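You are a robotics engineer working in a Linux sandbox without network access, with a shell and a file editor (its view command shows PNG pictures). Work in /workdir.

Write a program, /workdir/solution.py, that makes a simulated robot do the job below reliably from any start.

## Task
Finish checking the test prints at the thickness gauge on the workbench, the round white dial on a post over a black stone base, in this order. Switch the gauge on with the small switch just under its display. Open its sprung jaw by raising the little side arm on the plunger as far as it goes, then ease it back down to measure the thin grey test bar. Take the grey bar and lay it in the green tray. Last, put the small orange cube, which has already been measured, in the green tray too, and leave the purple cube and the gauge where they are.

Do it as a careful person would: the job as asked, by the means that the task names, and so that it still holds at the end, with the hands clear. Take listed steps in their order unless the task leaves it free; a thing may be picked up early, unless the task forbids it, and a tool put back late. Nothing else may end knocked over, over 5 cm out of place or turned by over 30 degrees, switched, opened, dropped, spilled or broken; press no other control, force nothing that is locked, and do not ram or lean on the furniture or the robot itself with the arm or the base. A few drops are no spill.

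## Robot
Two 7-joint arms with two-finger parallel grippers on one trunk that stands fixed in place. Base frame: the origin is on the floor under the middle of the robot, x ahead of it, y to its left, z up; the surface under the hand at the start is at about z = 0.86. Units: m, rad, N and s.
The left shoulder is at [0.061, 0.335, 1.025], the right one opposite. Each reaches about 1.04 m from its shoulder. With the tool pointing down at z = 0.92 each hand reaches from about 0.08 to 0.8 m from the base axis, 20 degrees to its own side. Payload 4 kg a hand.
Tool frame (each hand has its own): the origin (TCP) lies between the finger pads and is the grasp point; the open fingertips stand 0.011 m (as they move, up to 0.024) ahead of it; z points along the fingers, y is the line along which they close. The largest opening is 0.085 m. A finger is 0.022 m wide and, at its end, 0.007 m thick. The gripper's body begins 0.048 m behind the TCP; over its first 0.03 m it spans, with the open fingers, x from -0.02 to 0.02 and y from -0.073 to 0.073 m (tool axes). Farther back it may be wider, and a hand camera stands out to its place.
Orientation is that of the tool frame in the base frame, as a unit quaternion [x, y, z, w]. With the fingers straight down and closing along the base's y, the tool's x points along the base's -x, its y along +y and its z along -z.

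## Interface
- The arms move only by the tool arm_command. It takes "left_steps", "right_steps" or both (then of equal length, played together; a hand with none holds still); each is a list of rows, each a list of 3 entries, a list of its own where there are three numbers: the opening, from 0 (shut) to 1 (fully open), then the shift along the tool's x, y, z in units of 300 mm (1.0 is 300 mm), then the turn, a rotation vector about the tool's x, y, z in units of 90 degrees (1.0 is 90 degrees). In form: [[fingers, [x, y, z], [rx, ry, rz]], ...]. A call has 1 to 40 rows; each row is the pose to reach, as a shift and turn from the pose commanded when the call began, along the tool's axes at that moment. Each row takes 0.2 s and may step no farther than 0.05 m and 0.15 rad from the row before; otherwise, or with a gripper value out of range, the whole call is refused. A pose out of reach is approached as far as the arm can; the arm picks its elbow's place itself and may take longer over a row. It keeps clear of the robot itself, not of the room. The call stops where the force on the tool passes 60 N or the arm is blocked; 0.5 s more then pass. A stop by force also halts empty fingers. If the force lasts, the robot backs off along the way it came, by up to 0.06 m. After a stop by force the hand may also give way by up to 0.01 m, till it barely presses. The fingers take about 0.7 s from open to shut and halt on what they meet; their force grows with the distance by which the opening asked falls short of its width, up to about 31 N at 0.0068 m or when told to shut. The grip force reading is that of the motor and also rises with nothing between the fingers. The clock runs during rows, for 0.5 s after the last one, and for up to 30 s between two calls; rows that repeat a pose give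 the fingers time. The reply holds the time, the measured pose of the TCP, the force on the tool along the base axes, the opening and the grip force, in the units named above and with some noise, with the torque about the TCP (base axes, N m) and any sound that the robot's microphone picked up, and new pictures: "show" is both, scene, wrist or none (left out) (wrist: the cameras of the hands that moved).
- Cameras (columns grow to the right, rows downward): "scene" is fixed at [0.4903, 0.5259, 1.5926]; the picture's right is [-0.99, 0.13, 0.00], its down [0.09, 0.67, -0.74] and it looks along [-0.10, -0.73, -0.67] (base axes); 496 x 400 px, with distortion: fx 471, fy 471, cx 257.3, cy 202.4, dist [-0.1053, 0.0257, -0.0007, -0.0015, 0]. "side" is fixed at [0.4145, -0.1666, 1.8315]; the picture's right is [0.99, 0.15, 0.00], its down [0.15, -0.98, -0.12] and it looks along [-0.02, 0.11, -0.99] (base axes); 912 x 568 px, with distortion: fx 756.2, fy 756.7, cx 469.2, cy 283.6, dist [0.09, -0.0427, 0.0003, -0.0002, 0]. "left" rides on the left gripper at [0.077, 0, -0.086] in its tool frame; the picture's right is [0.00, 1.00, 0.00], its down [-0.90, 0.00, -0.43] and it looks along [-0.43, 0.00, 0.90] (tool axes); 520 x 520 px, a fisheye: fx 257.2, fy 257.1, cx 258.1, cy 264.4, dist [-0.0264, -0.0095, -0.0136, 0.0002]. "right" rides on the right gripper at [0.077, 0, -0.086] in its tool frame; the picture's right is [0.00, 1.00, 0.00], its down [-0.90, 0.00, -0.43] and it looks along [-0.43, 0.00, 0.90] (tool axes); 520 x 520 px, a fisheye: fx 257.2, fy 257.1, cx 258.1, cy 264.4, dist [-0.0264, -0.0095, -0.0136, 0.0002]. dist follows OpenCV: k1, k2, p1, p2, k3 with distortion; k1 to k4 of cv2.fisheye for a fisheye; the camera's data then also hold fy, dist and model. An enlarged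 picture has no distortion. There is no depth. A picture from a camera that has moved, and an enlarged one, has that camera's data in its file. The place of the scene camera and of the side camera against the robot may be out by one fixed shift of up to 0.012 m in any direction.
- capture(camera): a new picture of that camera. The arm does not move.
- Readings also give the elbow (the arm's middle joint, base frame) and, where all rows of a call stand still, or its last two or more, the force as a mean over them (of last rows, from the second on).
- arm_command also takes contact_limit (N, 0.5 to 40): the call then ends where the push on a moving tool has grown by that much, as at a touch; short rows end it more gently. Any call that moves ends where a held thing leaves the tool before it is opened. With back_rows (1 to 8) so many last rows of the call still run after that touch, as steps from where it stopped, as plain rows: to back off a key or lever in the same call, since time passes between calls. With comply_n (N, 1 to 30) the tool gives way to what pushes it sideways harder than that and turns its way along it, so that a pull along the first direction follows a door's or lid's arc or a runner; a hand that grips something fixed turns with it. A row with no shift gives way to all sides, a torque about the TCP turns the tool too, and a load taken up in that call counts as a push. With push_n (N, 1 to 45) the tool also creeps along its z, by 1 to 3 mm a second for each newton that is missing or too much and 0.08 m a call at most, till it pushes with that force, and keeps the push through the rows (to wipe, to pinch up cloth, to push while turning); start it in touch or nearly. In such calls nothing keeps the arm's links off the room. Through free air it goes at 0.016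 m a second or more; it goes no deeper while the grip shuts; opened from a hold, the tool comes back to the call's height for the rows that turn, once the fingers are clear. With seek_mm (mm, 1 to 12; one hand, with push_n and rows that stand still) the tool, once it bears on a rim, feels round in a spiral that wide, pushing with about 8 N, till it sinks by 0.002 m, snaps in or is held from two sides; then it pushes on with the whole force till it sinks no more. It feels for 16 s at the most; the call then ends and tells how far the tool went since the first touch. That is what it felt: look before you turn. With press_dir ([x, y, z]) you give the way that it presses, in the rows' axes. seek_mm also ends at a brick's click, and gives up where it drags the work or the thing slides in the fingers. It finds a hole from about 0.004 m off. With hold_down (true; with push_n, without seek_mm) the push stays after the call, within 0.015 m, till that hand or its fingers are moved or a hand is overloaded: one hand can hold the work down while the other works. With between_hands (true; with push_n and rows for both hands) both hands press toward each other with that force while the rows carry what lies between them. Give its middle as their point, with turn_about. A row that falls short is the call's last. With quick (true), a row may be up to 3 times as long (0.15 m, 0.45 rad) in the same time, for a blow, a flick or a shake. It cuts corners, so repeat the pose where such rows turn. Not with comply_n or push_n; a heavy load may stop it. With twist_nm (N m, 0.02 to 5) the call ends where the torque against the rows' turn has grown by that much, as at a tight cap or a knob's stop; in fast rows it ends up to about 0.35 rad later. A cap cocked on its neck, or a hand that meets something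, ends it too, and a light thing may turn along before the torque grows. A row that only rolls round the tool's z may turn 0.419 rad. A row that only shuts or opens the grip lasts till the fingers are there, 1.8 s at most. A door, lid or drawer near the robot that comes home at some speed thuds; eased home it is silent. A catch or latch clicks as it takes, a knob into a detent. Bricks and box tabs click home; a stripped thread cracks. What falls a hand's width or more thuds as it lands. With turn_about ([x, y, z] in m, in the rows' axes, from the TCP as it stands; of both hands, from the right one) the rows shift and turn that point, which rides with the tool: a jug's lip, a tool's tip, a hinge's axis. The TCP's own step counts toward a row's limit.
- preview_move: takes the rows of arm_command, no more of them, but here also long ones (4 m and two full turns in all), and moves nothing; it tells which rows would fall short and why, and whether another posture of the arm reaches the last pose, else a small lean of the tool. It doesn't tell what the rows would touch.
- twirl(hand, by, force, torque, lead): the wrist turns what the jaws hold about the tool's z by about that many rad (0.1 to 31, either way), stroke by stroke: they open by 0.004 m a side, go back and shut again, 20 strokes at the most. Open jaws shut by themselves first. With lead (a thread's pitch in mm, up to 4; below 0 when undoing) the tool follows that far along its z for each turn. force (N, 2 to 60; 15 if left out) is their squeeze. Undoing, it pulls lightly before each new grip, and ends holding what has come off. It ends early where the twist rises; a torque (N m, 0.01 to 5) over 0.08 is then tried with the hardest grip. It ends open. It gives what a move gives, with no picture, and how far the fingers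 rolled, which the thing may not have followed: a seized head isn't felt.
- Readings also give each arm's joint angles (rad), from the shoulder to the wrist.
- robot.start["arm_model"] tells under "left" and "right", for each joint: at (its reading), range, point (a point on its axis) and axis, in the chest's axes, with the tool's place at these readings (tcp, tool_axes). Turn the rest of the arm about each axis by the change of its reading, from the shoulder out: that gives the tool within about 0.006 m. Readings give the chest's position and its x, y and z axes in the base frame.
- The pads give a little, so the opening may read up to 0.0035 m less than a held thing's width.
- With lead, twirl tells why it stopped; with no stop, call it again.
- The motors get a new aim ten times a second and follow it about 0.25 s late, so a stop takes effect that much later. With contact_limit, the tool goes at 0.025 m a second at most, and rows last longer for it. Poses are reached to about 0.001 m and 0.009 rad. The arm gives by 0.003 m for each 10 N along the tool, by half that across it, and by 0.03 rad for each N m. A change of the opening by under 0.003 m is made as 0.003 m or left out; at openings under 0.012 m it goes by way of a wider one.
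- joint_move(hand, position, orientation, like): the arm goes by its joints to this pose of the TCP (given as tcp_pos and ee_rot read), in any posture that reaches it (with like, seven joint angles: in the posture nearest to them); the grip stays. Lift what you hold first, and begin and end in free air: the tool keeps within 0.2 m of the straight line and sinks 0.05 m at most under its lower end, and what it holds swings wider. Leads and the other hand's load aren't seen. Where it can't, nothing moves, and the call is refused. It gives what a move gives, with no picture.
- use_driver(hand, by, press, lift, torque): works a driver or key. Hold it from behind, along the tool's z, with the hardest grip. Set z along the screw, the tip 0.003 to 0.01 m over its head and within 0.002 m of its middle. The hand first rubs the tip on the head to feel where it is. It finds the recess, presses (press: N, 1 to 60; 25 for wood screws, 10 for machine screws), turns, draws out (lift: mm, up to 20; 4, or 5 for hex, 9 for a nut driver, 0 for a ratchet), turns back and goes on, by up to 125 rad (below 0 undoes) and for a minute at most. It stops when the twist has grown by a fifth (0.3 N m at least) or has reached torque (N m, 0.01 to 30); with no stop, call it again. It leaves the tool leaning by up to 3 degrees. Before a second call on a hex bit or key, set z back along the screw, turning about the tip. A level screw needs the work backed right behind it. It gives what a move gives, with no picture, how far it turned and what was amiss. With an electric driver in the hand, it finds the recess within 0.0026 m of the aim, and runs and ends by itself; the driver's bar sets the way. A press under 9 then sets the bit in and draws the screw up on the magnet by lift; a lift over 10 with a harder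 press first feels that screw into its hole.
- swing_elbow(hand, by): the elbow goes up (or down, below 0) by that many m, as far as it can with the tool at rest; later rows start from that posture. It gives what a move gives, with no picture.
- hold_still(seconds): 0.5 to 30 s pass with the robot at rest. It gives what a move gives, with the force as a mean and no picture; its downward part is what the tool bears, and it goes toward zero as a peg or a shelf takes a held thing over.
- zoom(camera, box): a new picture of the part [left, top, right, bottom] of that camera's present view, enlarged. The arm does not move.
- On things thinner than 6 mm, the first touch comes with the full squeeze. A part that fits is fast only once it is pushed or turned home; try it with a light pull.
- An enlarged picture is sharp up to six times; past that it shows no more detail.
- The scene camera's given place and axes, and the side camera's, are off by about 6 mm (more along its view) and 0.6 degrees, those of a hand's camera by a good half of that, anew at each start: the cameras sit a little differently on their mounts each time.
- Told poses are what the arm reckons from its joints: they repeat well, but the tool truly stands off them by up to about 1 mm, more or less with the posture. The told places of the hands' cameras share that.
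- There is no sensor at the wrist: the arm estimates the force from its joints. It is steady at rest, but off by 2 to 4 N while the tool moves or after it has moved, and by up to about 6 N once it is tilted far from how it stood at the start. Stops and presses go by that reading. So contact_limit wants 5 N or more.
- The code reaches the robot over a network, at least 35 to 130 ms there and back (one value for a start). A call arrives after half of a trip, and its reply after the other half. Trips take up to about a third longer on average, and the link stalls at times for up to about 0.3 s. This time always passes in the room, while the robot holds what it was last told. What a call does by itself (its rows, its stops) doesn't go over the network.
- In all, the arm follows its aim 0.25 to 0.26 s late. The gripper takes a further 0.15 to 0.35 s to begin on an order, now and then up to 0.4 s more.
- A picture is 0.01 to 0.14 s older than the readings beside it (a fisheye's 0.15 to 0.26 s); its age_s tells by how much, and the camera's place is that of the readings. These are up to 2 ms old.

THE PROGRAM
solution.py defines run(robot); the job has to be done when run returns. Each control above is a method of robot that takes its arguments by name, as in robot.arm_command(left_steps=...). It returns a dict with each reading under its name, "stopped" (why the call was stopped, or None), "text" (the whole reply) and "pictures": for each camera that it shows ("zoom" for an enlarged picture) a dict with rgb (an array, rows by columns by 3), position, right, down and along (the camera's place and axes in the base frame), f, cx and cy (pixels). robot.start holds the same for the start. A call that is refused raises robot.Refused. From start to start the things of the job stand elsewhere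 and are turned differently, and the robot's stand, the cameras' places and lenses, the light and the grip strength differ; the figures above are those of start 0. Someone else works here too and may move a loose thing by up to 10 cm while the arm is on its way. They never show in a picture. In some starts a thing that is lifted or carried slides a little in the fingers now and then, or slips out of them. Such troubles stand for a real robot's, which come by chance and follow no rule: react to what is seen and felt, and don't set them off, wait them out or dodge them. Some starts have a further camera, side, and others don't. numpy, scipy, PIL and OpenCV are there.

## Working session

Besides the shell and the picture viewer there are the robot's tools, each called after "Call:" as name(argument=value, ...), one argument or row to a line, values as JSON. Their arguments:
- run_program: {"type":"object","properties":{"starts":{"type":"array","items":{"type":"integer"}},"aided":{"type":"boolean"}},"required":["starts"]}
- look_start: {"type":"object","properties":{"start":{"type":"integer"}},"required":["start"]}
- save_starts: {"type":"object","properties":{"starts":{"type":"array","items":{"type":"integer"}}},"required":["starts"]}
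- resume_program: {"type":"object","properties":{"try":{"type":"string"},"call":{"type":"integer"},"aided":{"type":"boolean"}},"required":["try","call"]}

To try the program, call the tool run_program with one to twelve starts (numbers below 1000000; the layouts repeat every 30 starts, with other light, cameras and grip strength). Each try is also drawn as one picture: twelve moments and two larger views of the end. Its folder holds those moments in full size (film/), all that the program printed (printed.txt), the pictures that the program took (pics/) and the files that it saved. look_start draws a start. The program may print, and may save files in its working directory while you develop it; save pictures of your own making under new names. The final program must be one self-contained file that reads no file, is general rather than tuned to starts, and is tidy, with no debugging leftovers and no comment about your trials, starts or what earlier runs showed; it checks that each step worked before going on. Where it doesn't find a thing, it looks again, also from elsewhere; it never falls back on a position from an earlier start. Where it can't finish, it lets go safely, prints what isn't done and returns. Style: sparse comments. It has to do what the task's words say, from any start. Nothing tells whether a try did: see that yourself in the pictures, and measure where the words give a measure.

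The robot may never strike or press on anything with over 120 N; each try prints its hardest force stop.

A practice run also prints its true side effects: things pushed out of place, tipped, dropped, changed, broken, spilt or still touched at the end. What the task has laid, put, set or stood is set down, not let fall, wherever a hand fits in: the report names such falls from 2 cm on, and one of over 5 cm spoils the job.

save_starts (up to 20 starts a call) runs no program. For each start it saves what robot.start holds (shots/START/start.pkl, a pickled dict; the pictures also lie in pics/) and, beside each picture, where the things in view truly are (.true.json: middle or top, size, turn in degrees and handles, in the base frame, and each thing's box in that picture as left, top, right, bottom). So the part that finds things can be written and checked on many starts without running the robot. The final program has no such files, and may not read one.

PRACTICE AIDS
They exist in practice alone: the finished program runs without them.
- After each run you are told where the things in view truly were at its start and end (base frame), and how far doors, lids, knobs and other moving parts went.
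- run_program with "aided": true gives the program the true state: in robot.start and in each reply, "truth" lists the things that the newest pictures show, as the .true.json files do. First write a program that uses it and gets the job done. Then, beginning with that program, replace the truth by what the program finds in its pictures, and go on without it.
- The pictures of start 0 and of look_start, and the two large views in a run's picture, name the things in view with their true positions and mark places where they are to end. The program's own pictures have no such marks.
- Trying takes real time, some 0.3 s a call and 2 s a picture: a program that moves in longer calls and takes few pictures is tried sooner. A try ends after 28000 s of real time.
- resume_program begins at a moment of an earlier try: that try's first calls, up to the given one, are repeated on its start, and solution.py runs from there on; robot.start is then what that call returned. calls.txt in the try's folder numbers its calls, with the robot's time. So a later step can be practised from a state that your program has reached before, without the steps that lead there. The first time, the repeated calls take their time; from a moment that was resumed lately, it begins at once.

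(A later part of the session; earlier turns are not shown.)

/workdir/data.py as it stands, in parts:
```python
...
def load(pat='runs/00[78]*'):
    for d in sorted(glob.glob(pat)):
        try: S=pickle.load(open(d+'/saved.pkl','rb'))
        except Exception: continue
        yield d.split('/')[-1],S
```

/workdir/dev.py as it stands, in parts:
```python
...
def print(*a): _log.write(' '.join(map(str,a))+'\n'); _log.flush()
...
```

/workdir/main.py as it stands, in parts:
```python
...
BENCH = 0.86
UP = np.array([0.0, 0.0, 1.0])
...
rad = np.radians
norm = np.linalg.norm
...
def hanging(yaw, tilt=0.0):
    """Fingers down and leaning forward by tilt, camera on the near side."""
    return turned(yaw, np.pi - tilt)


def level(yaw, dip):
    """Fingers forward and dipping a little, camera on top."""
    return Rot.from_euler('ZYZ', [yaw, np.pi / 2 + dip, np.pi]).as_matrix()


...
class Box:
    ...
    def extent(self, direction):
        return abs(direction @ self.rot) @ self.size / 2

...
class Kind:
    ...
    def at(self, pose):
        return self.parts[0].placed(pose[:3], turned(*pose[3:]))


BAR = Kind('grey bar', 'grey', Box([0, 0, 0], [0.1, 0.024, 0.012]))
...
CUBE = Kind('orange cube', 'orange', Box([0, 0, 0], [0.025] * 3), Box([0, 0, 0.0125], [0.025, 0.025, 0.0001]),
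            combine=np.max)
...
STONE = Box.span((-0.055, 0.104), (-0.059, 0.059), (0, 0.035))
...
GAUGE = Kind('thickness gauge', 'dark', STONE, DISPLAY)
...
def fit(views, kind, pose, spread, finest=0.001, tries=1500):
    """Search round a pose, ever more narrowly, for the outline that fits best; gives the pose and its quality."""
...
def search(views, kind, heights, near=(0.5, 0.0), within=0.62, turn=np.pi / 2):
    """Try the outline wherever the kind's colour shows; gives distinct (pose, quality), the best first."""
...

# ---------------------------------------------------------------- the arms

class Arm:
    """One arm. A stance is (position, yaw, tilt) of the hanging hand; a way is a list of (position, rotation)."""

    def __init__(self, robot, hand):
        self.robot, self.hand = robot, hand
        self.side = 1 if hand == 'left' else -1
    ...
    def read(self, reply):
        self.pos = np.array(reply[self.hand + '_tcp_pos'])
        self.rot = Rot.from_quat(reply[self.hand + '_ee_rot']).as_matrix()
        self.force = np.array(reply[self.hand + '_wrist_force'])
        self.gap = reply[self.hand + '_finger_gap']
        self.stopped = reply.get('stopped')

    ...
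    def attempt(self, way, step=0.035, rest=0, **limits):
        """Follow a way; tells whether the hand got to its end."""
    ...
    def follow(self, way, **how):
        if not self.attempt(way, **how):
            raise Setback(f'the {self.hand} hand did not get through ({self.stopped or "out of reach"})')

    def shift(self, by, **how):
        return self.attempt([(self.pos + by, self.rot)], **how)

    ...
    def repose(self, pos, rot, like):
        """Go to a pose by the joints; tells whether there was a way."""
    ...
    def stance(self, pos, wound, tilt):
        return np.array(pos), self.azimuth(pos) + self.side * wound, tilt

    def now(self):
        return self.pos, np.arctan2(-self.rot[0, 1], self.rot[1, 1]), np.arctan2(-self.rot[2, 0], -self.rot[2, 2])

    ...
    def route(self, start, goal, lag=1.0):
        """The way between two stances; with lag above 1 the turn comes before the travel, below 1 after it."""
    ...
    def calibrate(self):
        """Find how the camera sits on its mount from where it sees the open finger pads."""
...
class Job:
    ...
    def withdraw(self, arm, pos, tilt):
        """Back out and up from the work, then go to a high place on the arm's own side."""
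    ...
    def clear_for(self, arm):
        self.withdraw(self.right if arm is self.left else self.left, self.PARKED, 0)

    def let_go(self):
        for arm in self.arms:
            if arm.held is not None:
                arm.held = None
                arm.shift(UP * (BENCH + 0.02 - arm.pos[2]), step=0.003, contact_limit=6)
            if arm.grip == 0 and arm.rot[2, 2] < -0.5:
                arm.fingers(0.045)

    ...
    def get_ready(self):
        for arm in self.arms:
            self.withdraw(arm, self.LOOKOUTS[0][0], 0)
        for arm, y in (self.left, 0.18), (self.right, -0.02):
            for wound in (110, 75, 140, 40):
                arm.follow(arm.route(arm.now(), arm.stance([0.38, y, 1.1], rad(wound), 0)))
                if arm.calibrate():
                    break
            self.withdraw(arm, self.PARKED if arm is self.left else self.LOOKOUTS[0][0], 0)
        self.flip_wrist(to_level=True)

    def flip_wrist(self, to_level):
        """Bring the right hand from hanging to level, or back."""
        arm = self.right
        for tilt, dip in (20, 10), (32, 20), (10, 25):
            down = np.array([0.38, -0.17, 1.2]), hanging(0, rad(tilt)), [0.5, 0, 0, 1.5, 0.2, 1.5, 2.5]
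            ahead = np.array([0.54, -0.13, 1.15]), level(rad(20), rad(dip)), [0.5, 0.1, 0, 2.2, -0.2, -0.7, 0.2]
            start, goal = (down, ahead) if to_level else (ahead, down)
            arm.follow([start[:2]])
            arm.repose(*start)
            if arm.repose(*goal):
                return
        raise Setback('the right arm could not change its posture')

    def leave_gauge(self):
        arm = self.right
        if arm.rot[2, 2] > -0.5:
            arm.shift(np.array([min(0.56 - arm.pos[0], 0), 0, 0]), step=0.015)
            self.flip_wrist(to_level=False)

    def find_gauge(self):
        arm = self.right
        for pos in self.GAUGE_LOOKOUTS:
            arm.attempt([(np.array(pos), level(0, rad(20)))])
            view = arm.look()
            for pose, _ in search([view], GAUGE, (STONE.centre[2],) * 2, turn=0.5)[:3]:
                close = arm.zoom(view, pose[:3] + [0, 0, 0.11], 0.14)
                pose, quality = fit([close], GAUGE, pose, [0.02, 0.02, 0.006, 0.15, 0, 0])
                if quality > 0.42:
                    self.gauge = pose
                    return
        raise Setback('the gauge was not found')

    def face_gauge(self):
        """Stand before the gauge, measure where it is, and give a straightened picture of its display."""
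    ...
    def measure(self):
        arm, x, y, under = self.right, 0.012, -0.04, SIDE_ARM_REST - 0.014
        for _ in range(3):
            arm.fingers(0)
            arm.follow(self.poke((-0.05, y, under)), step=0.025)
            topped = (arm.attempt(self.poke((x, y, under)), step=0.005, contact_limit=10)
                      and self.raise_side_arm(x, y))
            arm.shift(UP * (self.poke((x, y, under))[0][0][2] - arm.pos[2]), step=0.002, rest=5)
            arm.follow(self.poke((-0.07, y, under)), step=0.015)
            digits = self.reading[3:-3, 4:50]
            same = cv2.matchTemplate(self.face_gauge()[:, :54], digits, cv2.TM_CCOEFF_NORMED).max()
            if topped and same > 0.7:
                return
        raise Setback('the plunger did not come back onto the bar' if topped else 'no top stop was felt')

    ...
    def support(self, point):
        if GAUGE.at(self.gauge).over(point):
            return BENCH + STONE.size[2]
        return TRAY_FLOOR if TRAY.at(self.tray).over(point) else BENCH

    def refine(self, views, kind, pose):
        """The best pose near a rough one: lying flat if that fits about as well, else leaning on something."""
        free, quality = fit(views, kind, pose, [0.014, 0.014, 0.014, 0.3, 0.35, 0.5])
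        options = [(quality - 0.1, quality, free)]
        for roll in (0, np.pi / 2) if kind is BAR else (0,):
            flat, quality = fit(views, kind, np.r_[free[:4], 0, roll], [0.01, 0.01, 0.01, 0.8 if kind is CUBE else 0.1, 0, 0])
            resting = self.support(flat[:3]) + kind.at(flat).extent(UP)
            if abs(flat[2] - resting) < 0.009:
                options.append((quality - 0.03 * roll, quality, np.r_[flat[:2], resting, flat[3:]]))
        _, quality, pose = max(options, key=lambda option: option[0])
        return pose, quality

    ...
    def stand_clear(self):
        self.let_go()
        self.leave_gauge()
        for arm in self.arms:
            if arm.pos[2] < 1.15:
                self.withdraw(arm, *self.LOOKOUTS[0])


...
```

```bash
cd /workdir; sed -n 681,1000p main.py; cat dev.py; cat summ.sh
```

```text
            if abs(flat[2] - resting) < 0.009:
                options.append((quality - 0.03 * roll, quality, np.r_[flat[:2], resting, flat[3:]]))
        _, quality, pose = max(options, key=lambda option: option[0])
        return pose, quality

    def inspect(self, kind, rough, variety, side=np.zeros(3)):
        """Look at a place closely from two points, if wanted from one side; gives the thing's pose if it is there."""
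        points, options = hand_points(OPEN), []
        for arm, wound, tilt in itertools.product(self.arms, rad(range(30, 331, 30)), rad([0, 15, 30])):
            _, yaw, _ = arm.stance(rough[:3], wound, tilt)
            rot = hanging(yaw, tilt)
            stances = [(rough[:3] - rot @ [0, aside, 0.16], yaw, tilt) for aside in (-0.035, 0.035)]
            strain = (sum(arm.strain(*stance) for stance in stances) + 0.4 * tilt + variety * RANDOM.uniform(0, 0.4)
                      + 3 * side @ turned(yaw)[:, 0])
            if np.isfinite(strain) and self.clearance(points, [(stance[0], rot) for stance in stances]) > 0.015:
                options.append((strain, arm, stances))
        for _, arm, stances in sorted(options, key=lambda option: option[0])[:8]:
            self.clear_for(arm)
            way = self.clear_route(arm, arm.now(), stances[0], points)
            if way and arm.reaches(way + [(stances[1][0], way[-1][1])]):
                break
        else:
            return None
        close = self.close_views = []
        for way in way, [(stances[1][0], way[-1][1])]:
            arm.follow(way)
            self.views.append(arm.look())
            close.append(arm.zoom(self.views[-1], rough[:3], kind.size[0] / 2 + 0.05))
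        found = search(close, kind, (0.006, 0.055), rough, 0.06)
        if found:
            pose, quality = self.refine(close, kind, found[0][0])
            if quality > 0.6:
                return pose

    def locate(self, kind, near):
        """Find a thing, first near where it should be; places that failed a close look rank lower."""
        failed = []
        for k in range(5):
            self.survey(k)
            found = search(self.views, kind, (0.006, 0.05), near, 0.15) if near is not None else []
            found = [(pose, quality + 0.15) for pose, quality in found]
            if k or near is None:
                found += search(self.views, kind, (0.006, 0.05) if k else (kind.size[2] / 2,) * 2)
            if found:
                rough, _ = max(found, key=lambda one: one[1] - 0.2 * sum(norm((one[0] - bad)[:2]) < 0.03 for bad in failed))
                pose = self.inspect(kind, rough, min(k, 1))
                if pose is not None:
                    return pose
                failed.append(rough)
        raise Setback(f'the {kind.name} was not found')

    def cube_faces(self, pose, towards):
        cubes = [CUBE.at(fit([view], CUBE, pose, [0.005, 0.005, 0.002, 0.1, 0, 0])[0]) for view in self.close_views]
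        faces = [view.face(cube, towards) for view, cube in zip(self.close_views, cubes)]
        return [face for face in faces if face is not None]

    def lost_top(self, pose):
        """Nothing if the cube has the face up that it had at first, else the sides where that face may be."""
        if self.top_mark is None:
            self.top_mark = self.cube_faces(pose, UP)[0]
        if any(alike(face, self.top_mark) for face in self.cube_faces(pose, UP)):
            return []
        unseen = sides = sorted(CUBE.at(pose).normals(), key=lambda normal: abs(normal[2]))[:4]
        for k in range(3):
            if k and unseen:
                side = sum(unseen[:2]) + 0.1 * unseen[0]
                self.inspect(CUBE, pose, 0, side / norm(side))
            faces = [(normal, self.cube_faces(pose, normal)) for normal in unseen]
            for normal, pictures in faces:
                if any(alike(face, self.top_mark) for face in pictures):
                    return [normal]
            unseen = [normal for normal, pictures in faces if not pictures]
        return unseen or sides

    def in_tray(self, kind, pose):
        return TRAY.at(self.tray).over(pose[:3]) and pose[2] + kind.at(pose).extent(UP) < TRAY_FLOOR + 0.04

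    # ---- picking and laying

    def grasps(self, kind, thing, to_raise):
        """Grasps with room for the hand, the easiest first; those that turn a wanted side up come before all."""
        axes = [axis for axis in thing.normals()[::3 if kind is BAR else 1] if abs(axis[2]) < 0.7]
        alongs = (0, -0.015, 0.015, -0.027, 0.027, -0.036, 0.036) if kind is BAR else (0,)
        grasps = [Grasp(thing, *way, 0) for way in itertools.product(axes, alongs, rad([0, -12, 12, 21, 29]))]
        grasps += [Grasp(thing, sign * side, 0, -sign * lean, sign * rad(60))
                   for side, sign, lean in itertools.product(to_raise, (1, -1), rad([15, 22, 29, 36, 43]))]
        options = []
        for grasp in grasps:
            strains = [arm.strain(*grasp.stance) + arm.strain(*grasp.back(self.HOVER)) for arm in self.arms]
            if np.isfinite(strains).any():
                room = self.clearance(hand_points(grasp.opening),
                                      [(grasp.back(d)[0], grasp.rot) for d in (0, 0.02, 0.045, self.HOVER)])
                cost = (120 * max(0.011 - room, 0) + 0.6 * abs(grasp.lean + grasp.tumble / 2) + 6 * abs(grasp.along)
                        - 3 * abs(grasp.tumble))
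                options += [(cost + strain / 2 + 0.3 * norm((self.tray[:3] - arm.shoulder)[:2]), arm, grasp)
                            for arm, strain in zip(self.arms, strains) if np.isfinite(strain) and room > 0.001]
        return [option[1:] for option in sorted(options, key=lambda option: option[0])]

    def way_out(self, thing, grasp):
        """Positions for the hand: out from under the plunger, up, and back from the gauge to carrying height."""
        steps, corners = [grasp.pos], self.from_gauge(thing.skin())
        if thing.distance(self.at_gauge(0, 0, thing.centre[2] - BENCH)) < 0.003:
            steps.append(steps[-1] + turned(self.gauge[3]) @ [0, 0.02 - corners[:, 1].min(), 0])
        rise = self.CARRY - corners[:, 2].min()
        steps.append(steps[-1] + UP * max(rise - 0.015, 0.01))
        steps.append(steps[-1] + turned(self.gauge[3]) @ [-max(corners[:, 0].max() + 0.07, 0), 0, 0])
        steps.append(steps[-1] + UP * 0.015)
        return steps[1:]

    def tray_spots(self):
        """Places to lay a thing, each with its cost."""
        return [(np.r_[self.tray[:2], TRAY_FLOOR] + turned(self.tray[3]) @ [u, v, 0], 6 * np.hypot(abs(u) - 0.03, v))
                for u in np.arange(-0.075, 0.08, 0.015) for v in np.arange(-0.045, 0.05, 0.015)]

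    def bench_spots(self):
        spots = [np.array([x, y, BENCH]) for x in np.arange(0.32, 0.58, 0.04) for y in np.arange(-0.24, 0.25, 0.04)]
        tray = TRAY.at(self.tray)
        costs = [2 * abs(spot[0] - 0.44) + abs(spot[1]) + 4 * max(0.14 - tray.distance(spot), 0) for spot in spots]
        return [(spot, cost) for spot, cost in zip(spots, costs) if not tray.over(spot)]

    def laying_ways(self, arm, grasp, start, spots):
        """Yield (way to above a free spot, the hand's position down there), the best first."""
        options = []
        for (spot, spot_cost), turn in itertools.product(spots(), range(24)):
            pos, yaw, tilt = grasp.laid(spot, self.tray[3] + rad(15 * turn))
            swing = abs(arm.wound(pos, yaw) - arm.wound(*start[:2]))
            cost = arm.strain(pos, yaw, tilt) + arm.strain(pos + self.CARRY * UP, yaw, tilt)
            options.append((cost + 0.1 * swing + spot_cost, pos, yaw, tilt))
        options = sorted((option for option in options if np.isfinite(option[0])), key=lambda option: option[0])
        letting_go, carrying = hand_points(grasp.opening, grasp.held), hand_points(grasp.width, grasp.held)
        letting_go = letting_go[(letting_go @ hanging(0, grasp.lean + grasp.tumble).T)[:, 2] < 0.06]
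        rooms = {}
        for wanted in (0.013, 0.006):
            for k, (_, pos, yaw, tilt) in enumerate(options):
                if k not in rooms:
                    rooms[k] = self.clearance(letting_go, [(pos, hanging(yaw, tilt))])
                if rooms[k] > wanted:
                    rooms[k] = -1
                    way = self.clear_route(arm, start, (pos + self.CARRY * UP, yaw, tilt), carrying)
                    if way:
                        yield way, pos

    def plan(self, kind, thing, to_raise, spots):
        self.mark_free(thing)
        for arm, grasp in self.grasps(kind, thing, to_raise)[:40]:
            out = self.way_out(thing, grasp)
            ways = list(itertools.islice(self.laying_ways(arm, grasp, (out[-1], *grasp.stance[1:]), spots), 0, 12, 4))
            if not ways:
                continue
            if arm.pos[2] > 1.15:
                self.clear_for(arm)
            there = self.clear_route(arm, arm.now(), grasp.back(self.HOVER), hand_points(OPEN))
            if not there:
                continue
            picking = there + [(pos, grasp.rot) for pos in [grasp.pos] + out]
            if arm.reaches(picking) and any(arm.reaches(picking + way + [(pos, way[-1][1])]) for way, pos in ways):
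                return arm, grasp, there
        raise Setback(f'no way to take the {kind.name} was found')

    def pick(self, kind, pose, to_raise, spots):
        thing = kind.at(pose)
        arm, grasp, there = self.plan(kind, thing, to_raise, spots)
        arm.follow(there)
        view = arm.zoom(arm.look(), thing.centre, kind.size[0] / 2 + 0.04)
        now, quality = fit([view], kind, pose, [0.008, 0.008, 0.002, 0.1, 0, 0])
        if quality < 0.5:
            raise Setback(f'the {kind.name} is no longer there')
        goal = grasp.pos + (now - pose)[:3] * [1, 1, 0]
        arm.fingers(grasp.opening)
        arm.follow([(goal - 0.04 * grasp.rot[:, 2], grasp.rot)], step=0.015)
        arm.attempt([(goal, grasp.rot)], step=0.004, contact_limit=8)
        if norm(arm.pos - goal) > 0.006:
            raise Setback(f'the fingers met something beside the {kind.name}')
        arm.fingers(0)
        if min(abs(arm.gap - kind.size)) > 0.005:
            raise Setback(f'the fingers did not get the {kind.name}')
        arm.held = grasp.held
        out = [(pos + goal - grasp.pos, grasp.rot) for pos in self.way_out(thing, grasp)]
        if len(out) > 3:
            arm.follow([out.pop(0)], step=0.003, contact_limit=15)
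        arm.follow(out, step=0.015)
        return arm, grasp

    def lay(self, arm, grasp, spots):
        for _ in range(3):
            for way, pos in itertools.islice(self.laying_ways(arm, grasp, arm.now(), spots), 0, 60, 4):
                if arm.reaches(way + [(pos, way[-1][1])]):
                    break
            else:
                raise Setback('no free spot can be reached')
            arm.follow(way, step=0.025)
            if spots == self.bench_spots or fit([arm.look()], TRAY, self.tray, [0.005, 0.005, 0, 0.03, 0, 0])[1] > 0.6:
                break
            self.survey()
            self.clear_for(arm)
        else:
            raise Setback('the tray does not stay in its place')
        rot = way[-1][1]
        arm.follow([(pos + 0.025 * UP, rot)], step=0.012)
        for limit in (6, 10):
            arm.attempt([(pos - 0.01 * UP, rot)], step=0.002, contact_limit=limit)
            if arm.pos[2] < pos[2] + 0.004:
                break
        laid = arm.held.placed(arm.pos, arm.rot)
        arm.fingers(grasp.opening)
        arm.follow([(arm.pos + 0.06 * UP, rot), (arm.pos + 0.06 * UP - 0.04 * rot[:, 2], rot)], step=0.02)
        arm.fingers(OPEN)
        return laid.centre

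    def seen_in_tray(self, kind):
        found = search(self.views, kind, (0.009, 0.016), self.tray, 0.15)
        return bool(found) and found[0][1] > 0.5 and self.in_tray(kind, found[0][0])

    def put_in_tray(self, kind, near, set_down=False):
        """Take a thing to the tray; a cube that has tipped over is first set upright on the open bench."""
        trouble = None
        for attempt in range(9):
            pose = self.locate(kind, near)
            to_raise = self.lost_top(pose) if kind is CUBE and attempt < 6 else []
            if set_down and self.in_tray(kind, pose) and not to_raise:
                return
            near, set_down, spots = pose, False, self.bench_spots if to_raise else self.tray_spots
            try:
                arm, grasp = self.pick(kind, pose, to_raise, spots)
                near, set_down = self.lay(arm, grasp, spots), True
                if not to_raise:
                    self.survey()
                    if self.seen_in_tray(kind):
                        return
            except Setback as setback:
                trouble = setback
                print(f'{kind.name}: {trouble}; trying again')
                arm = min(self.arms, key=lambda one: one.pos[2])
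                if arm.grip == 0:
                    near = arm.pos
                self.let_go()
        raise trouble or Setback(f'the {kind.name} does not stay in the tray')

    def put_bar(self):
        self.leave_gauge()
        self.put_in_tray(BAR, self.at_gauge(-0.02, 0, 0))

    def put_cube(self):
        self.put_in_tray(CUBE, None)

    def check_tray(self):
        self.survey()
        for kind in BAR, CUBE:
            if not self.seen_in_tray(kind):
                self.put_in_tray(kind, self.tray, set_down=True)
                self.survey()

    def stand_clear(self):
        self.let_go()
        self.leave_gauge()
        for arm in self.arms:
            if arm.pos[2] < 1.15:
                self.withdraw(arm, *self.LOOKOUTS[0])


def run(robot):
    job = Job(robot)
    steps = [('get the arms ready', job.get_ready),
             ('switch the gauge on', job.switch_on),
             ('raise the plunger and ease it back down', job.measure),
             ('lay the grey bar in the tray', job.put_bar),
             ('put the orange cube in the tray', job.put_cube),
             ('check that both lie in the tray', job.check_tray)]
    try:
        while steps:
            steps[0][1]()
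            steps.pop(0)
        print('Done: the gauge is on, the bar is measured, and bar and cube lie in the tray.')
    except (Setback, robot.Refused) as trouble:
        print(f'Stopped, because {trouble}. Not done: ' + '; '.join(what for what, _ in steps) + '.')
        try:
            job.stand_clear()
        except (Setback, robot.Refused) as more:
            print(f'The hands could not be moved clear: {more}.')


# ======== development wrapper ========
import builtins, pickle, traceback, time
_log=open('log.txt','w')
def print(*a): _log.write(' '.join(map(str,a))+'\n'); _log.flush()
np.set_printoptions(suppress=True,precision=4,linewidth=200)
class Log:
    def __init__(s,robot):
        s.r=robot; s.start=robot.start; s.Refused=robot.Refused; s.known={}; s.n=0; s.saved=[]; s.clock=0
        s.note(robot.start,'start',{})
    def note(s,r,name,kw):
        s.clock=r.get('clock',s.clock)
        for t in r.get('truth') or []:
            if 'centre' not in t: continue
            n=t['name']
            if n=='test cube':
                if 'purple' in s.known: n='purple' if norm(np.subtract(t['centre'],s.known['purple']['centre']))<0.012 else 'orange'
                else: n='purple' if t['yaw']==-90 else 'orange'
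            if n in('drone battery','spool roller','finished sensor board') or 'drawer' in n: continue
            o=s.known.get(n)
            if o and (norm(np.subtract(o['centre'],t['centre']))>0.003 or abs(o.get('tilt',0)-t.get('tilt',0))>2):
                print(f'   [{s.n}] moved {n} {o["centre"]} {o.get("yaw")} -> {t["centre"]} {t.get("yaw")} tilt {t.get("tilt")} {t.get("now","")}')
            s.known[n]=t
        ex=[l for l in (r.get('text') or '').split('\n') if not l.startswith(('left','right','chest','clock')) and name not in('zoom','capture','preview_move')]
        ex=[e[:60] for e in ex if not e.startswith(('stopped','stops so'))]
        if ex or r.get('stopped') and 'as much as was asked' not in r['stopped']: print(f'   [{s.n}] {name}',(r.get('stopped') or '')[:90],ex)
        if name=='preview_move' and 'every row' not in r['text']: print(f'   [{s.n}] preview',r['text'][:200].replace('\n',' '))
    def __getattr__(s,name):
        def call(**kw):
            r=getattr(s.r,name)(**kw); s.n+=1; s.note(r,name,kw); return r
        return call
LOG=None
def _truth(kind):
    K=LOG.known
    try:
        if kind is GAUGE: c=K['thickness gauge lifter']['centre']; return np.array([c[0],c[1]+0.021,BENCH,0,0,0])
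        t=K[{BAR:'printed test bar',CUBE:'orange',TRAY:'done tray'}[kind]]; return np.r_[t['centre'],rad(t['yaw']),0,0]
    except KeyError: return None
def _err(kind,p):
    t=_truth(kind)
    if t is None: return f'at {np.round(p[:3],3)} {np.round(np.degrees(p[3:]))}'
    d=p-t; sym=4 if kind is CUBE else 2; d[3]=((d[3]*sym+np.pi)%(2*np.pi)-np.pi)/sym
    return f'err {np.round(d[:3]*1000,1)} {np.round(np.degrees(d[3:]),1)}'
_fit,_search,_depth=fit,search,[0]
def fit(views,kind,*a,**k):
    p,q=_fit(views,kind,*a,**k)
    if not _depth[0]: print(f'  [{LOG.n}] fit {kind.name} q {q:.2f}', _err(kind,p) if kind is not PADS else np.round((a[0]-p)[:3]@turned(*p[3:])*1000,1))
    return p,q
def search(views,kind,*a,**k):
    _depth[0]+=1; f=_search(views,kind,*a,**k); _depth[0]-=1
    print(f'  [{LOG.n}] search {kind.name}',[round(q,2) for _,q in f],_err(kind,f[0][0]) if f else None); return f
_vi=View.__init__
def _vinit(s,pic,offset,hid,wood=None):
    _vi(s,pic,offset,hid,wood); LOG.saved.append((LOG.n,{k:v for k,v in pic.items() if k!='truth'},offset,[(b.centre,b.size,b.rot) for b in hid],wood,dict(LOG.known)))
View.__init__=_vinit
_cf=Job.cube_faces
def _cube_faces(s,pose,t):
    _depth[0]+=1; r=_cf(s,pose,t); _depth[0]-=1
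    if r and s.top_mark is not None: print('    face',np.round(t,2),[round(float(max(cv2.matchTemplate(f,np.rot90(s.top_mark[4:-4,4:-4],k).copy(),cv2.TM_CCOEFF_NORMED).max() for k in range(4))),2) for f in r])
    return r
Job.cube_faces=_cube_faces
_rp=Arm.repose
def _repose(s,*a):
    r=_rp(s,*a); print(f'   [{LOG.n}] repose',r); return r
Arm.repose=_repose
def _trace(cls,name,after=None):
    f=getattr(cls,name)
    def g(s,*a,**k):
        print(f'[{LOG.n}] t={LOG.clock:.0f} {name}'); t=time.process_time()
        r=f(s,*a,**k)
        if after: print('   ->',after(s,r,*a),f'cpu {time.process_time()-t:.1f}')
        return r
    setattr(cls,name,g)
for _n in ('switch_on','measure','put_bar','put_cube','check_tray','inspect','let_go'): _trace(Job,_n)
_trace(Job,'face_gauge',lambda s,r:(round(float(np.ptp(np.percentile(r,[15,85]))),2), None if s.reading is None else round(float(cv2.matchTemplate(r[:,:54],s.reading[3:-3,4:50],cv2.TM_CCOEFF_NORMED).max()),2)))
_trace(Job,'raise_side_arm',lambda s,r,*a:(r,s.right.pos[2],s.right.force))
_trace(Job,'plan',lambda s,r,*a:(r[0].hand,np.degrees([r[1].yaw,r[1].slope,r[1].lean,r[1].tumble]).round(),r[1].offset,round(s.clearance(hand_points(r[1].opening),[(r[1].pos,r[1].rot)]),4)))
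_trace(Job,'lost_top',lambda s,r,*a:r)
_trace(Job,'pick',lambda s,r,*a:r[0].gap)
_trace(Job,'lay',lambda s,r,*a:(r,TRAY.at(s.tray).local(r)))
_att=Arm.attempt
def _attempt(s,way,**k):
    ok=_att(s,way,**k)
    if not ok: print(f'   [{LOG.n}] short {s.hand}',np.round((s.pos-way[-1][0])*1000,1),round(Rot.from_matrix(s.rot.T@way[-1][1]).magnitude(),2),s.force)
    return ok
Arm.attempt=_attempt
_run=run
def run(robot):
    global LOG
    LOG=Log(robot)
    try: _run(LOG)
    except Exception: print(traceback.format_exc()); builtins.print('CRASH')
    finally:
        print('end',LOG.n,LOG.clock); pickle.dump(LOG.saved,open('views.pkl','wb'))
#!/bin/bash
# short summary of dev logs
for d in "$@"; do echo "=== $d"; grep -E "heard: [^t]|leant|stopped in|trying again|Stopped|Done|Traceback|Error|repose False|preview|^end|'left', arr|'right', arr|could not" $d/log.txt | grep -v "heard: click" | cut -c1-190; done
```

```bash
cd /workdir; ls runs | tail -30; d=$(ls -d runs/015_*53*); cat $d/log.txt; cat $d/calls.txt | cut -c1-200; grep -n "joint" aided.py lib.py | head -20
```

```text
008_start5
008_start7
008_start9
009_start0
010_start1
010_start24
010_start25
010_start9
011_start25
011_start4
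011_start6
011_start8
012_start25
013_start25
014_start10
014_start11
014_start12
014_start13
014_start14
014_start16
014_start18
014_start19
015_start41
015_start50
015_start51
015_start53
015_start55
015_start56
015_start57
015_start59
  [5] fit finger pads q 0.57 [ 0.4 -0.1 -1.3]
   [7] short right [ -1.6 -15.3   9.6] 0.1 [ 0.6 -0.2  1.3]
Stopped, because the right hand did not get through (out of reach). Not done: get the arms ready; switch the gauge on; raise the plunger and ease it back down; lay the grey bar in the tray; put the orange cube in the tray; check that both lie in the tray.
[7] t=12 let_go
end 8 14.7
1 1.6 s arm_command
2 3.1 s arm_command
3 6.1 s arm_command
4 6.2 s capture
5 6.3 s zoom
6 9.1 s arm_command
7 12.0 s arm_command
8 14.7 s arm_command
aided.py:60:        s.force=np.array(r[s.hand+'_wrist_force']); s.gap=r[s.hand+'_finger_gap']; s.q=r[s.hand+'_joint angles']; return r
aided.py:103:    def joints(s,p,R,like):
aided.py:104:        s.read(s.robot.joint_move(hand=s.hand,position=list(map(float,p)),orientation=Rot.from_matrix(R).as_quat().tolist(),like=like))
aided.py:105:        print('joints',s.q)
aided.py:122:    R.joints([0.54,-0.13,1.15],level(rad(20),rad(5)),[0.5,0.1,0,2.2,-0.2,-0.7,0.2])
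aided.py:145:    R.joints([0.38,-0.17,1.2],hanging(0),[0.47,0.1,0,1.3,0,1.75,2.65])
lib.py:44:    def joint(s,p,R,**kw):
lib.py:45:        s.last=s.r.joint_move(hand=s.h,position=list(map(float,p)),orientation=list(map(float,Rot.from_matrix(R).as_quat())),**kw)
```

```bash
cd /workdir; cat kin.py; python3 - <<'E'
import pickle,glob,numpy as np
np.set_printoptions(suppress=True,precision=2,linewidth=200)
for k in range(30):
    s=pickle.load(open(f'shots/{k}/start.pkl','rb'))
    print(k,np.array(s['left_tcp_pos']),np.array(s['left_joint angles']),np.array(s['right_tcp_pos']),np.array(s['right_joint angles']))
print([ (j['range']) for j in s['arm_model']['right']['joints']] if 'joints' in s['arm_model']['right'] else s['arm_model']['right'])
E
```

```text
import numpy as np, pickle
from scipy.spatial.transform import Rotation as Rot
from lib import frame
def aim(pitch,yaw=0):
    p,y=np.radians([pitch,yaw]); return np.array([np.cos(p)*np.cos(y),np.cos(p)*np.sin(y),-np.sin(p)])
class Kin:
    def __init__(s,start,hand):
        m=start['arm_model'][hand]; s.m={k:np.array(v) for k,v in m.items()}; s.c=np.array(start['chest position'])
    def fk(s,q):
        R=np.eye(3); t=np.zeros(3); pts=[];ax=[]
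        for i in range(7):
            p=R@s.m['point'][i]+t; a=R@s.m['axis'][i]; a/=np.linalg.norm(a); pts.append(p+s.c); ax.append(a)
            Q=Rot.from_rotvec(a*(q[i]-s.m['at'][i])).as_matrix()
            R=Q@R; t=Q@(t-p)+p
        return R@s.m['tcp']+t+s.c, R@s.m['tool_axes'].T, np.array(pts), np.array(ax)
    def ik(s,p,R,q,n=200):
        q=np.array(q,float)
        for _ in range(n):
            P,Q,pts,ax=s.fk(q)
            e=np.r_[p-P,0.3*Rot.from_matrix(R@Q.T).as_rotvec()]
            if np.linalg.norm(e)<2e-4: break
            J=np.r_[np.cross(ax,P-pts).T,0.3*ax.T]
            dq=J.T@np.linalg.solve(J@J.T+1e-4*np.eye(6),e)
            q+=dq*min(1,0.2/np.abs(dq).max())
        return q,np.linalg.norm(e)
if __name__=='__main__':
    np.set_printoptions(precision=3,suppress=True,linewidth=150)
    for st in (0,22,28):
        d=pickle.load(open(f'shots/{st}/start.pkl','rb'))
        k=Kin(d,'right')
        q0,_=k.ik(np.array([0.36,-0.2,1.2]),frame([0,0,-1],[-1,0,0]),d['right_joint angles'])
        q1,e=k.ik(np.array([0.5,-0.1,1.15]),frame(aim(20),[0,0,1]),[0.5,0.5,-0.5,2.2,-1,-1.4,0.6]); print(q0,q1,e)
        for t in np.linspace(0,1,7):
            P,R,pts,_=k.fk(q0+(q1-q0)*t); print('  ',P,R[:,2],pts[3])
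    for p in ([0.66,-0.07,1.0],[0.7,-0.11,0.945],[0.75,-0.16,0.945],[0.75,-0.02,1.0],[0.6,-0.26,0.945],[0.6,0.08,1.0]):
        q,e=k.ik(np.array(p),frame(aim(15),[0,0,1]),q1); print(p,q,e,k.fk(q)[2][[3,5]].ravel())
0 [0.44 0.13 1.14] [ 0.2   0.31 -0.42  1.23  0.12  1.63  2.55] [ 0.31 -0.22  1.23] [ 1.43 -0.14  0.83  1.36  0.11  1.87  2.57]
1 [0.41 0.22 1.11] [-0.66  0.46 -1.51  1.49  0.46  1.62  2.32] [ 0.42 -0.19  1.16] [-0.1   0.21 -0.61  1.3   0.12  1.66  2.65]
2 [0.41 0.21 1.16] [ 0.08  0.15 -0.3   1.34  0.04  1.66  2.77] [ 0.42 -0.19  1.11] [-0.37  0.32 -1.04  1.43  0.27  1.55  2.49]
3 [0.35 0.14 1.17] [ 0.46  0.09 -0.13  1.37  0.01  1.69  2.55] [ 0.42 -0.19  1.11] [-0.45  0.34 -1.15  1.44  0.3   1.56  2.46]
4 [0.43 0.16 1.11] [-0.    0.27 -0.57  1.38  0.14  1.54  2.58] [ 0.36 -0.09  1.17] [ 0.65  0.17 -0.    1.27  0.    1.7   2.48]
5 [0.37 0.07 1.19] [ 0.7   0.24  0.01  1.12 -0.    1.78  2.44] [ 0.3  -0.23  1.23] [ 1.4  -0.18  0.78  1.37  0.13  1.9   2.55]
6 [0.43 0.17 1.11] [-0.14  0.27 -0.74  1.4   0.18  1.54  2.56] [ 0.34 -0.15  1.16] [ 0.15  0.07 -0.45  1.41  0.03  1.66  2.54]
7 [0.36 0.12 1.2 ] [ 0.43  0.15 -0.23  1.22  0.03  1.78  2.49] [ 0.41 -0.2   1.16] [-0.29  0.23 -0.85  1.31  0.18  1.67  2.62]
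8 [0.44 0.13 1.11] [ 0.13  0.33 -0.52  1.29  0.16  1.56  2.51] [ 0.33 -0.18  1.19] [0.56 0.   0.05 1.39 0.   1.75 2.63]
9 [0.35 0.14 1.19] [ 0.55  0.08 -0.03  1.32  0.    1.73  2.57] [ 0.4  -0.23  1.16] [-0.56  0.2  -1.07  1.36  0.18  1.68  2.67]
10 [0.36 0.09 1.19] [ 0.67  0.19  0.01  1.2  -0.    1.76  2.48] [ 0.42 -0.2   1.11] [-0.41  0.3  -1.05  1.45  0.26  1.54  2.52]
11 [0.34 0.15 1.18] [ 0.47  0.06 -0.09  1.38  0.01  1.71  2.58] [ 0.34 -0.17  1.21] [ 0.55  0.04  0.02  1.28 -0.    1.82  2.62]
12 [0.36 0.09 1.15] [ 0.59  0.17 -0.08  1.34  0.01  1.63  2.47] [ 0.41 -0.22  1.18] [-0.44  0.23 -1.    1.28  0.2   1.73  2.62]
13 [0.35 0.13 1.17] [ 0.57  0.09 -0.02  1.36  0.    1.69  2.55] [ 0.34 -0.17  1.21] [0.55 0.04 0.02 1.3  0.   1.8  2.61]
14 [0.37 0.06 1.14] [ 0.63  0.23 -0.1   1.31  0.02  1.6   2.41] [ 0.4  -0.23  1.11] [-0.69  0.29 -1.28  1.52  0.27  1.54  2.55]
15 [0.42 0.18 1.13] [-0.04  0.23 -0.56  1.36  0.12  1.59  2.63] [ 0.42 -0.18  1.14] [-0.03  0.24 -0.58  1.31  0.13  1.62  2.62]
16 [0.35 0.14 1.18] [0.57 0.08 0.   1.33 0.   1.73 2.57] [ 0.35 -0.14  1.16] [ 0.23  0.09 -0.39  1.4   0.04  1.65  2.52]
17 [0.39 0.25 1.18] [ 0.04  0.07 -0.23  1.35  0.02  1.72  2.88] [ 0.36 -0.1   1.16] [ 0.63  0.15 -0.02  1.31  0.    1.68  2.5 ]
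18 [0.33 0.18 1.2 ] [ 0.52  0.01  0.01  1.37 -0.    1.76  2.63] [ 0.43 -0.17  1.14] [-0.    0.26 -0.58  1.3   0.14  1.62  2.59]
19 [0.35 0.14 1.18] [ 0.6   0.08  0.03  1.36 -0.    1.7   2.57] [ 0.44 -0.14  1.14] [ 0.08  0.31 -0.57  1.23  0.17  1.65  2.53]
20 [0.43 0.16 1.11] [-0.06  0.28 -0.66  1.38  0.17  1.54  2.56] [ 0.34 -0.15  1.21] [ 0.54  0.07 -0.01  1.25  0.    1.82  2.59]
21 [0.42 0.19 1.15] [-0.13  0.21 -0.65  1.33  0.13  1.64  2.65] [ 0.42 -0.18  1.11] [-0.29  0.3  -0.94  1.42  0.24  1.54  2.52]
22 [0.37 0.08 1.2 ] [ 0.65  0.23 -0.05  1.1   0.01  1.81  2.45] [ 0.39 -0.24  1.15] [-0.79  0.37 -1.53  1.41  0.37  1.71  2.46]
23 [0.45 0.11 1.11] [ 0.22  0.34 -0.44  1.26  0.14  1.57  2.5 ] [ 0.35 -0.3   1.22] [ 1.81 -0.33  1.19  1.34  0.32  1.91  2.61]
24 [0.34 0.15 1.19] [0.56 0.06 0.   1.33 0.   1.74 2.58] [ 0.42 -0.19  1.14] [-0.23  0.23 -0.77  1.36  0.16  1.61  2.62]
25 [0.36 0.11 1.18] [ 0.55  0.16 -0.11  1.24  0.02  1.74  2.49] [ 0.35 -0.14  1.17] [0.59 0.07 0.02 1.38 0.   1.69 2.57]
26 [0.43 0.16 1.11] [ 0.1   0.26 -0.45  1.37  0.11  1.54  2.6 ] [ 0.36 -0.1   1.2 ] [ 0.63  0.18 -0.03  1.16  0.01  1.8   2.48]
27 [0.34 0.16 1.17] [ 0.29  0.04 -0.25  1.43  0.01  1.68  2.6 ] [ 0.34 -0.15  1.17] [ 0.49  0.06 -0.08  1.4   0.01  1.68  2.58]
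28 [0.37 0.08 1.16] [ 0.65  0.21 -0.05  1.27  0.01  1.67  2.44] [ 0.36 -0.28  1.14] [ 1.86 -0.37  1.23  1.59  0.35  1.67  2.53]
29 [0.36 0.1  1.18] [ 0.67  0.17  0.02  1.24 -0.    1.74  2.5 ] [ 0.41 -0.21  1.11] [-0.41  0.24 -0.94  1.48  0.19  1.52  2.61]
{'at': [-0.40788, 0.2351, -0.94422, 1.47777, 0.19076, 1.52524, 2.60909], 'range': [[-3.05433, 3.05433], [-2.19911, 2.19911], [-3.05433, 3.05433], [0.03491, 2.53073], [-3.05433, 3.05433], [-2.04204, 2.04204], [-3.05433, 3.05433]], 'point': [[0.06, -0.33, -0.1284], [0.0579, -0.3349, 0.0], [0.1003, -0.3602, 0.2046], [0.1422, -0.3742, 0.4104], [0.3185, -0.2632, 0.4021], [0.4096, -0.2094, 0.3972], [0.4095, -0.2093, 0.2298]], 'axis': [[0.0, 0.0, 1.0], [0.3966, 0.918, 0.0], [-0.2138, 0.0924, -0.9725], [-0.4906, 0.8507, 0.1886], [-0.8609, -0.5067, 0.0457], [-0.5072, 0.8618, -0.0007], [-0.0002, 0.0007, 1.0]], 'slides': [False, False, False, False, False, False, False], 'tcp': [0.4096, -0.2094, 0.0877], 'tool_axes': [[-1.0, 0.0006, -0.0002], [0.0006, 1.0, -0.0007], [0.0002, -0.0007, -1.0]]}
```

```bash
cd /workdir; cp main.py main_v2.py; python3 - <<'E'
s=open('main.py').read()
def rep(a,b):
    global s
    assert s.count(a)==1,(s.count(a),a)
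    s=s.replace(a,b)
rep('''    def now(self):
''','''    def hangs(self):
        return self.rot[2, 2] < -0.5

    def now(self):
''')
rep('''            if arm.grip == 0 and arm.rot[2, 2] < -0.5:''','''            if arm.grip == 0 and arm.hangs():''')
rep('''            self.withdraw(arm, self.LOOKOUTS[0][0], 0)
        for arm, y in (self.left, 0.18), (self.right, -0.02):
            for wound in (110, 75, 140, 40):
                arm.follow(arm.route(arm.now(), arm.stance([0.38, y, 1.1], rad(wound), 0)))
                if arm.calibrate():
                    break
            self.withdraw(arm, self.PARKED if arm is self.left else self.LOOKOUTS[0][0], 0)
        self.flip_wrist(to_level=True)
''','''            self.withdraw(arm, self.LOOKOUTS[0][0], 0)
            arm.repose(arm.pos, arm.rot, HANGING_JOINTS)
        for arm, y in (self.left, 0.18), (self.right, -0.02):
            for wound in (110, 75, 140, 40):
                arm.attempt(arm.route(arm.now(), arm.stance([0.38, y, 1.1], rad(wound), 0)))
                if arm.calibrate():
                    break
            self.withdraw(arm, self.PARKED if arm is self.left else self.LOOKOUTS[0][0], 0)
''')
rep('''hanging(0, rad(tilt)), [0.5, 0, 0, 1.5, 0.2, 1.5, 2.5]''','''hanging(0, rad(tilt)), HANGING_JOINTS''')
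rep('''level(rad(20), rad(dip)), [0.5, 0.1, 0, 2.2, -0.2, -0.7, 0.2]''','''level(rad(20), rad(dip)), LEVEL_JOINTS''')
rep('''            arm.follow([start[:2]])
''','''            arm.attempt([start[:2]])
''')
rep('''# ---------------------------------------------------------------- the arms

''','''# ---------------------------------------------------------------- the arms

HANGING_JOINTS = [0.5, 0, 0, 1.5, 0.2, 1.5, 2.5]
LEVEL_JOINTS = [0.5, 0.1, 0, 2.2, -0.2, -0.7, 0.2]


''')
rep('''        if arm.rot[2, 2] > -0.5:
            arm.shift(''','''        if not arm.hangs():
            arm.shift(''')
rep('''            for pose, _ in search([view], GAUGE, (STONE.centre[2],) * 2, turn=0.5)[:3]:''','''            for pose, _ in search([view], GAUGE, (STONE.centre[2],) * 2, turn=0.5):''')
rep('''        arm = self.right
        for _ in range(3):
            if self.gauge is None:''','''        arm = self.right
        if arm.hangs():
            self.clear_for(arm)
            self.flip_wrist(to_level=True)
        for _ in range(3):
            if self.gauge is None:''')
rep('''SIDE_ARM_REST - 0.014
        for _ in range(3):''','''SIDE_ARM_REST - 0.014
        if arm.hangs():
            self.face_gauge()
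        for _ in range(3):''')
rep('''        options = [(quality - 0.1, quality, free)]
        for roll in (0, np.pi / 2) if kind is BAR else (0,):
            flat, quality = fit(views, kind, np.r_[free[:4], 0, roll], [0.01, 0.01, 0.01, 0.8 if kind is CUBE else 0.1, 0, 0])
            resting = self.support(flat[:3]) + kind.at(flat).extent(UP)
            if abs(flat[2] - resting) < 0.009:
''','''        free[2] = max(free[2], BENCH + kind.at(free).extent(UP))
        options = [(quality - 0.1, quality, free)]
        spread = [0.01, 0.01, 0.012, 0.8 if kind is CUBE else 0.1, 0, 0]
        for roll in (0, np.pi / 2) if kind is BAR else (0,):
            flat, quality = fit(views, kind, np.r_[free[:4], 0, roll], spread)
            resting = self.support(flat[:3]) + kind.at(flat).extent(UP)
            if -0.02 < flat[2] - resting < 0.009:
''')
rep('''                rough, _ = max(found, key=lambda one: one[1] - 0.2 * sum(norm((one[0] - bad)[:2]) < 0.03 for bad in failed))
''','''                ranks = [quality - 0.2 * sum(norm((pose - bad)[:2]) < 0.03 for bad in failed) for pose, quality in found]
                rough = found[np.argmax(ranks)][0]
''')
rep('''        self.let_go()
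        self.leave_gauge()
        for arm in self.arms:
            if arm.pos[2] < 1.15:
                self.withdraw(arm, *self.LOOKOUTS[0])
''','''        self.let_go()
        self.leave_gauge()
        for arm in sorted(self.arms, key=lambda one: one.side * one.pos[1]):
            self.withdraw(arm, *self.LOOKOUTS[0])
''')
a=s.index("    try:\n        while steps:")
s=s[:a]+'''    for _ in range(3):
        try:
            while steps:
                steps[0][1]()
                steps.pop(0)
            print('Done: the gauge is on, the bar is measured, and bar and cube lie in the tray.')
            return
        except (Setback, robot.Refused) as trouble:
            print(f'Could not {steps[0][0]}: {trouble}.')
        try:
            job.stand_clear()
        except (Setback, robot.Refused) as trouble:
            print(f'Could not move the hands clear: {trouble}.')
    print('Not done: ' + '; '.join(what for what, _ in steps) + '.')
'''
open('main.py','w').write(s)
E
sed -i 's/trying again|Stopped/trying again|Could not|Not done|Stopped/' summ.sh
cat main.py dev.py > solution.py; python3 -c "import solution"; awk 'length>120' main.py
```

```text
                ranks = [quality - 0.2 * sum(norm((pose - bad)[:2]) < 0.03 for bad in failed) for pose, quality in found]
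```

```bash
cd /workdir; python3 - <<'E'
s=open('main.py').read()
def rep(a,b):
    global s
    assert s.count(a)==1,(s.count(a),a)
    s=s.replace(a,b)
rep('''                ranks = [quality - 0.2 * sum(norm((pose - bad)[:2]) < 0.03 for bad in failed) for pose, quality in found]
                rough = found[np.argmax(ranks)][0]
''','''                misses = [sum(norm((pose - bad)[:2]) < 0.03 for bad in failed) for pose, _ in found]
                rough = found[np.argmax([quality - 0.2 * n for (_, quality), n in zip(found, misses)])][0]
''')
open('main.py','w').write(s)
E
cat main.py dev.py > solution.py; python3 -c "import solution"; awk 'length>120' main.py
```

```text
(no output)
```

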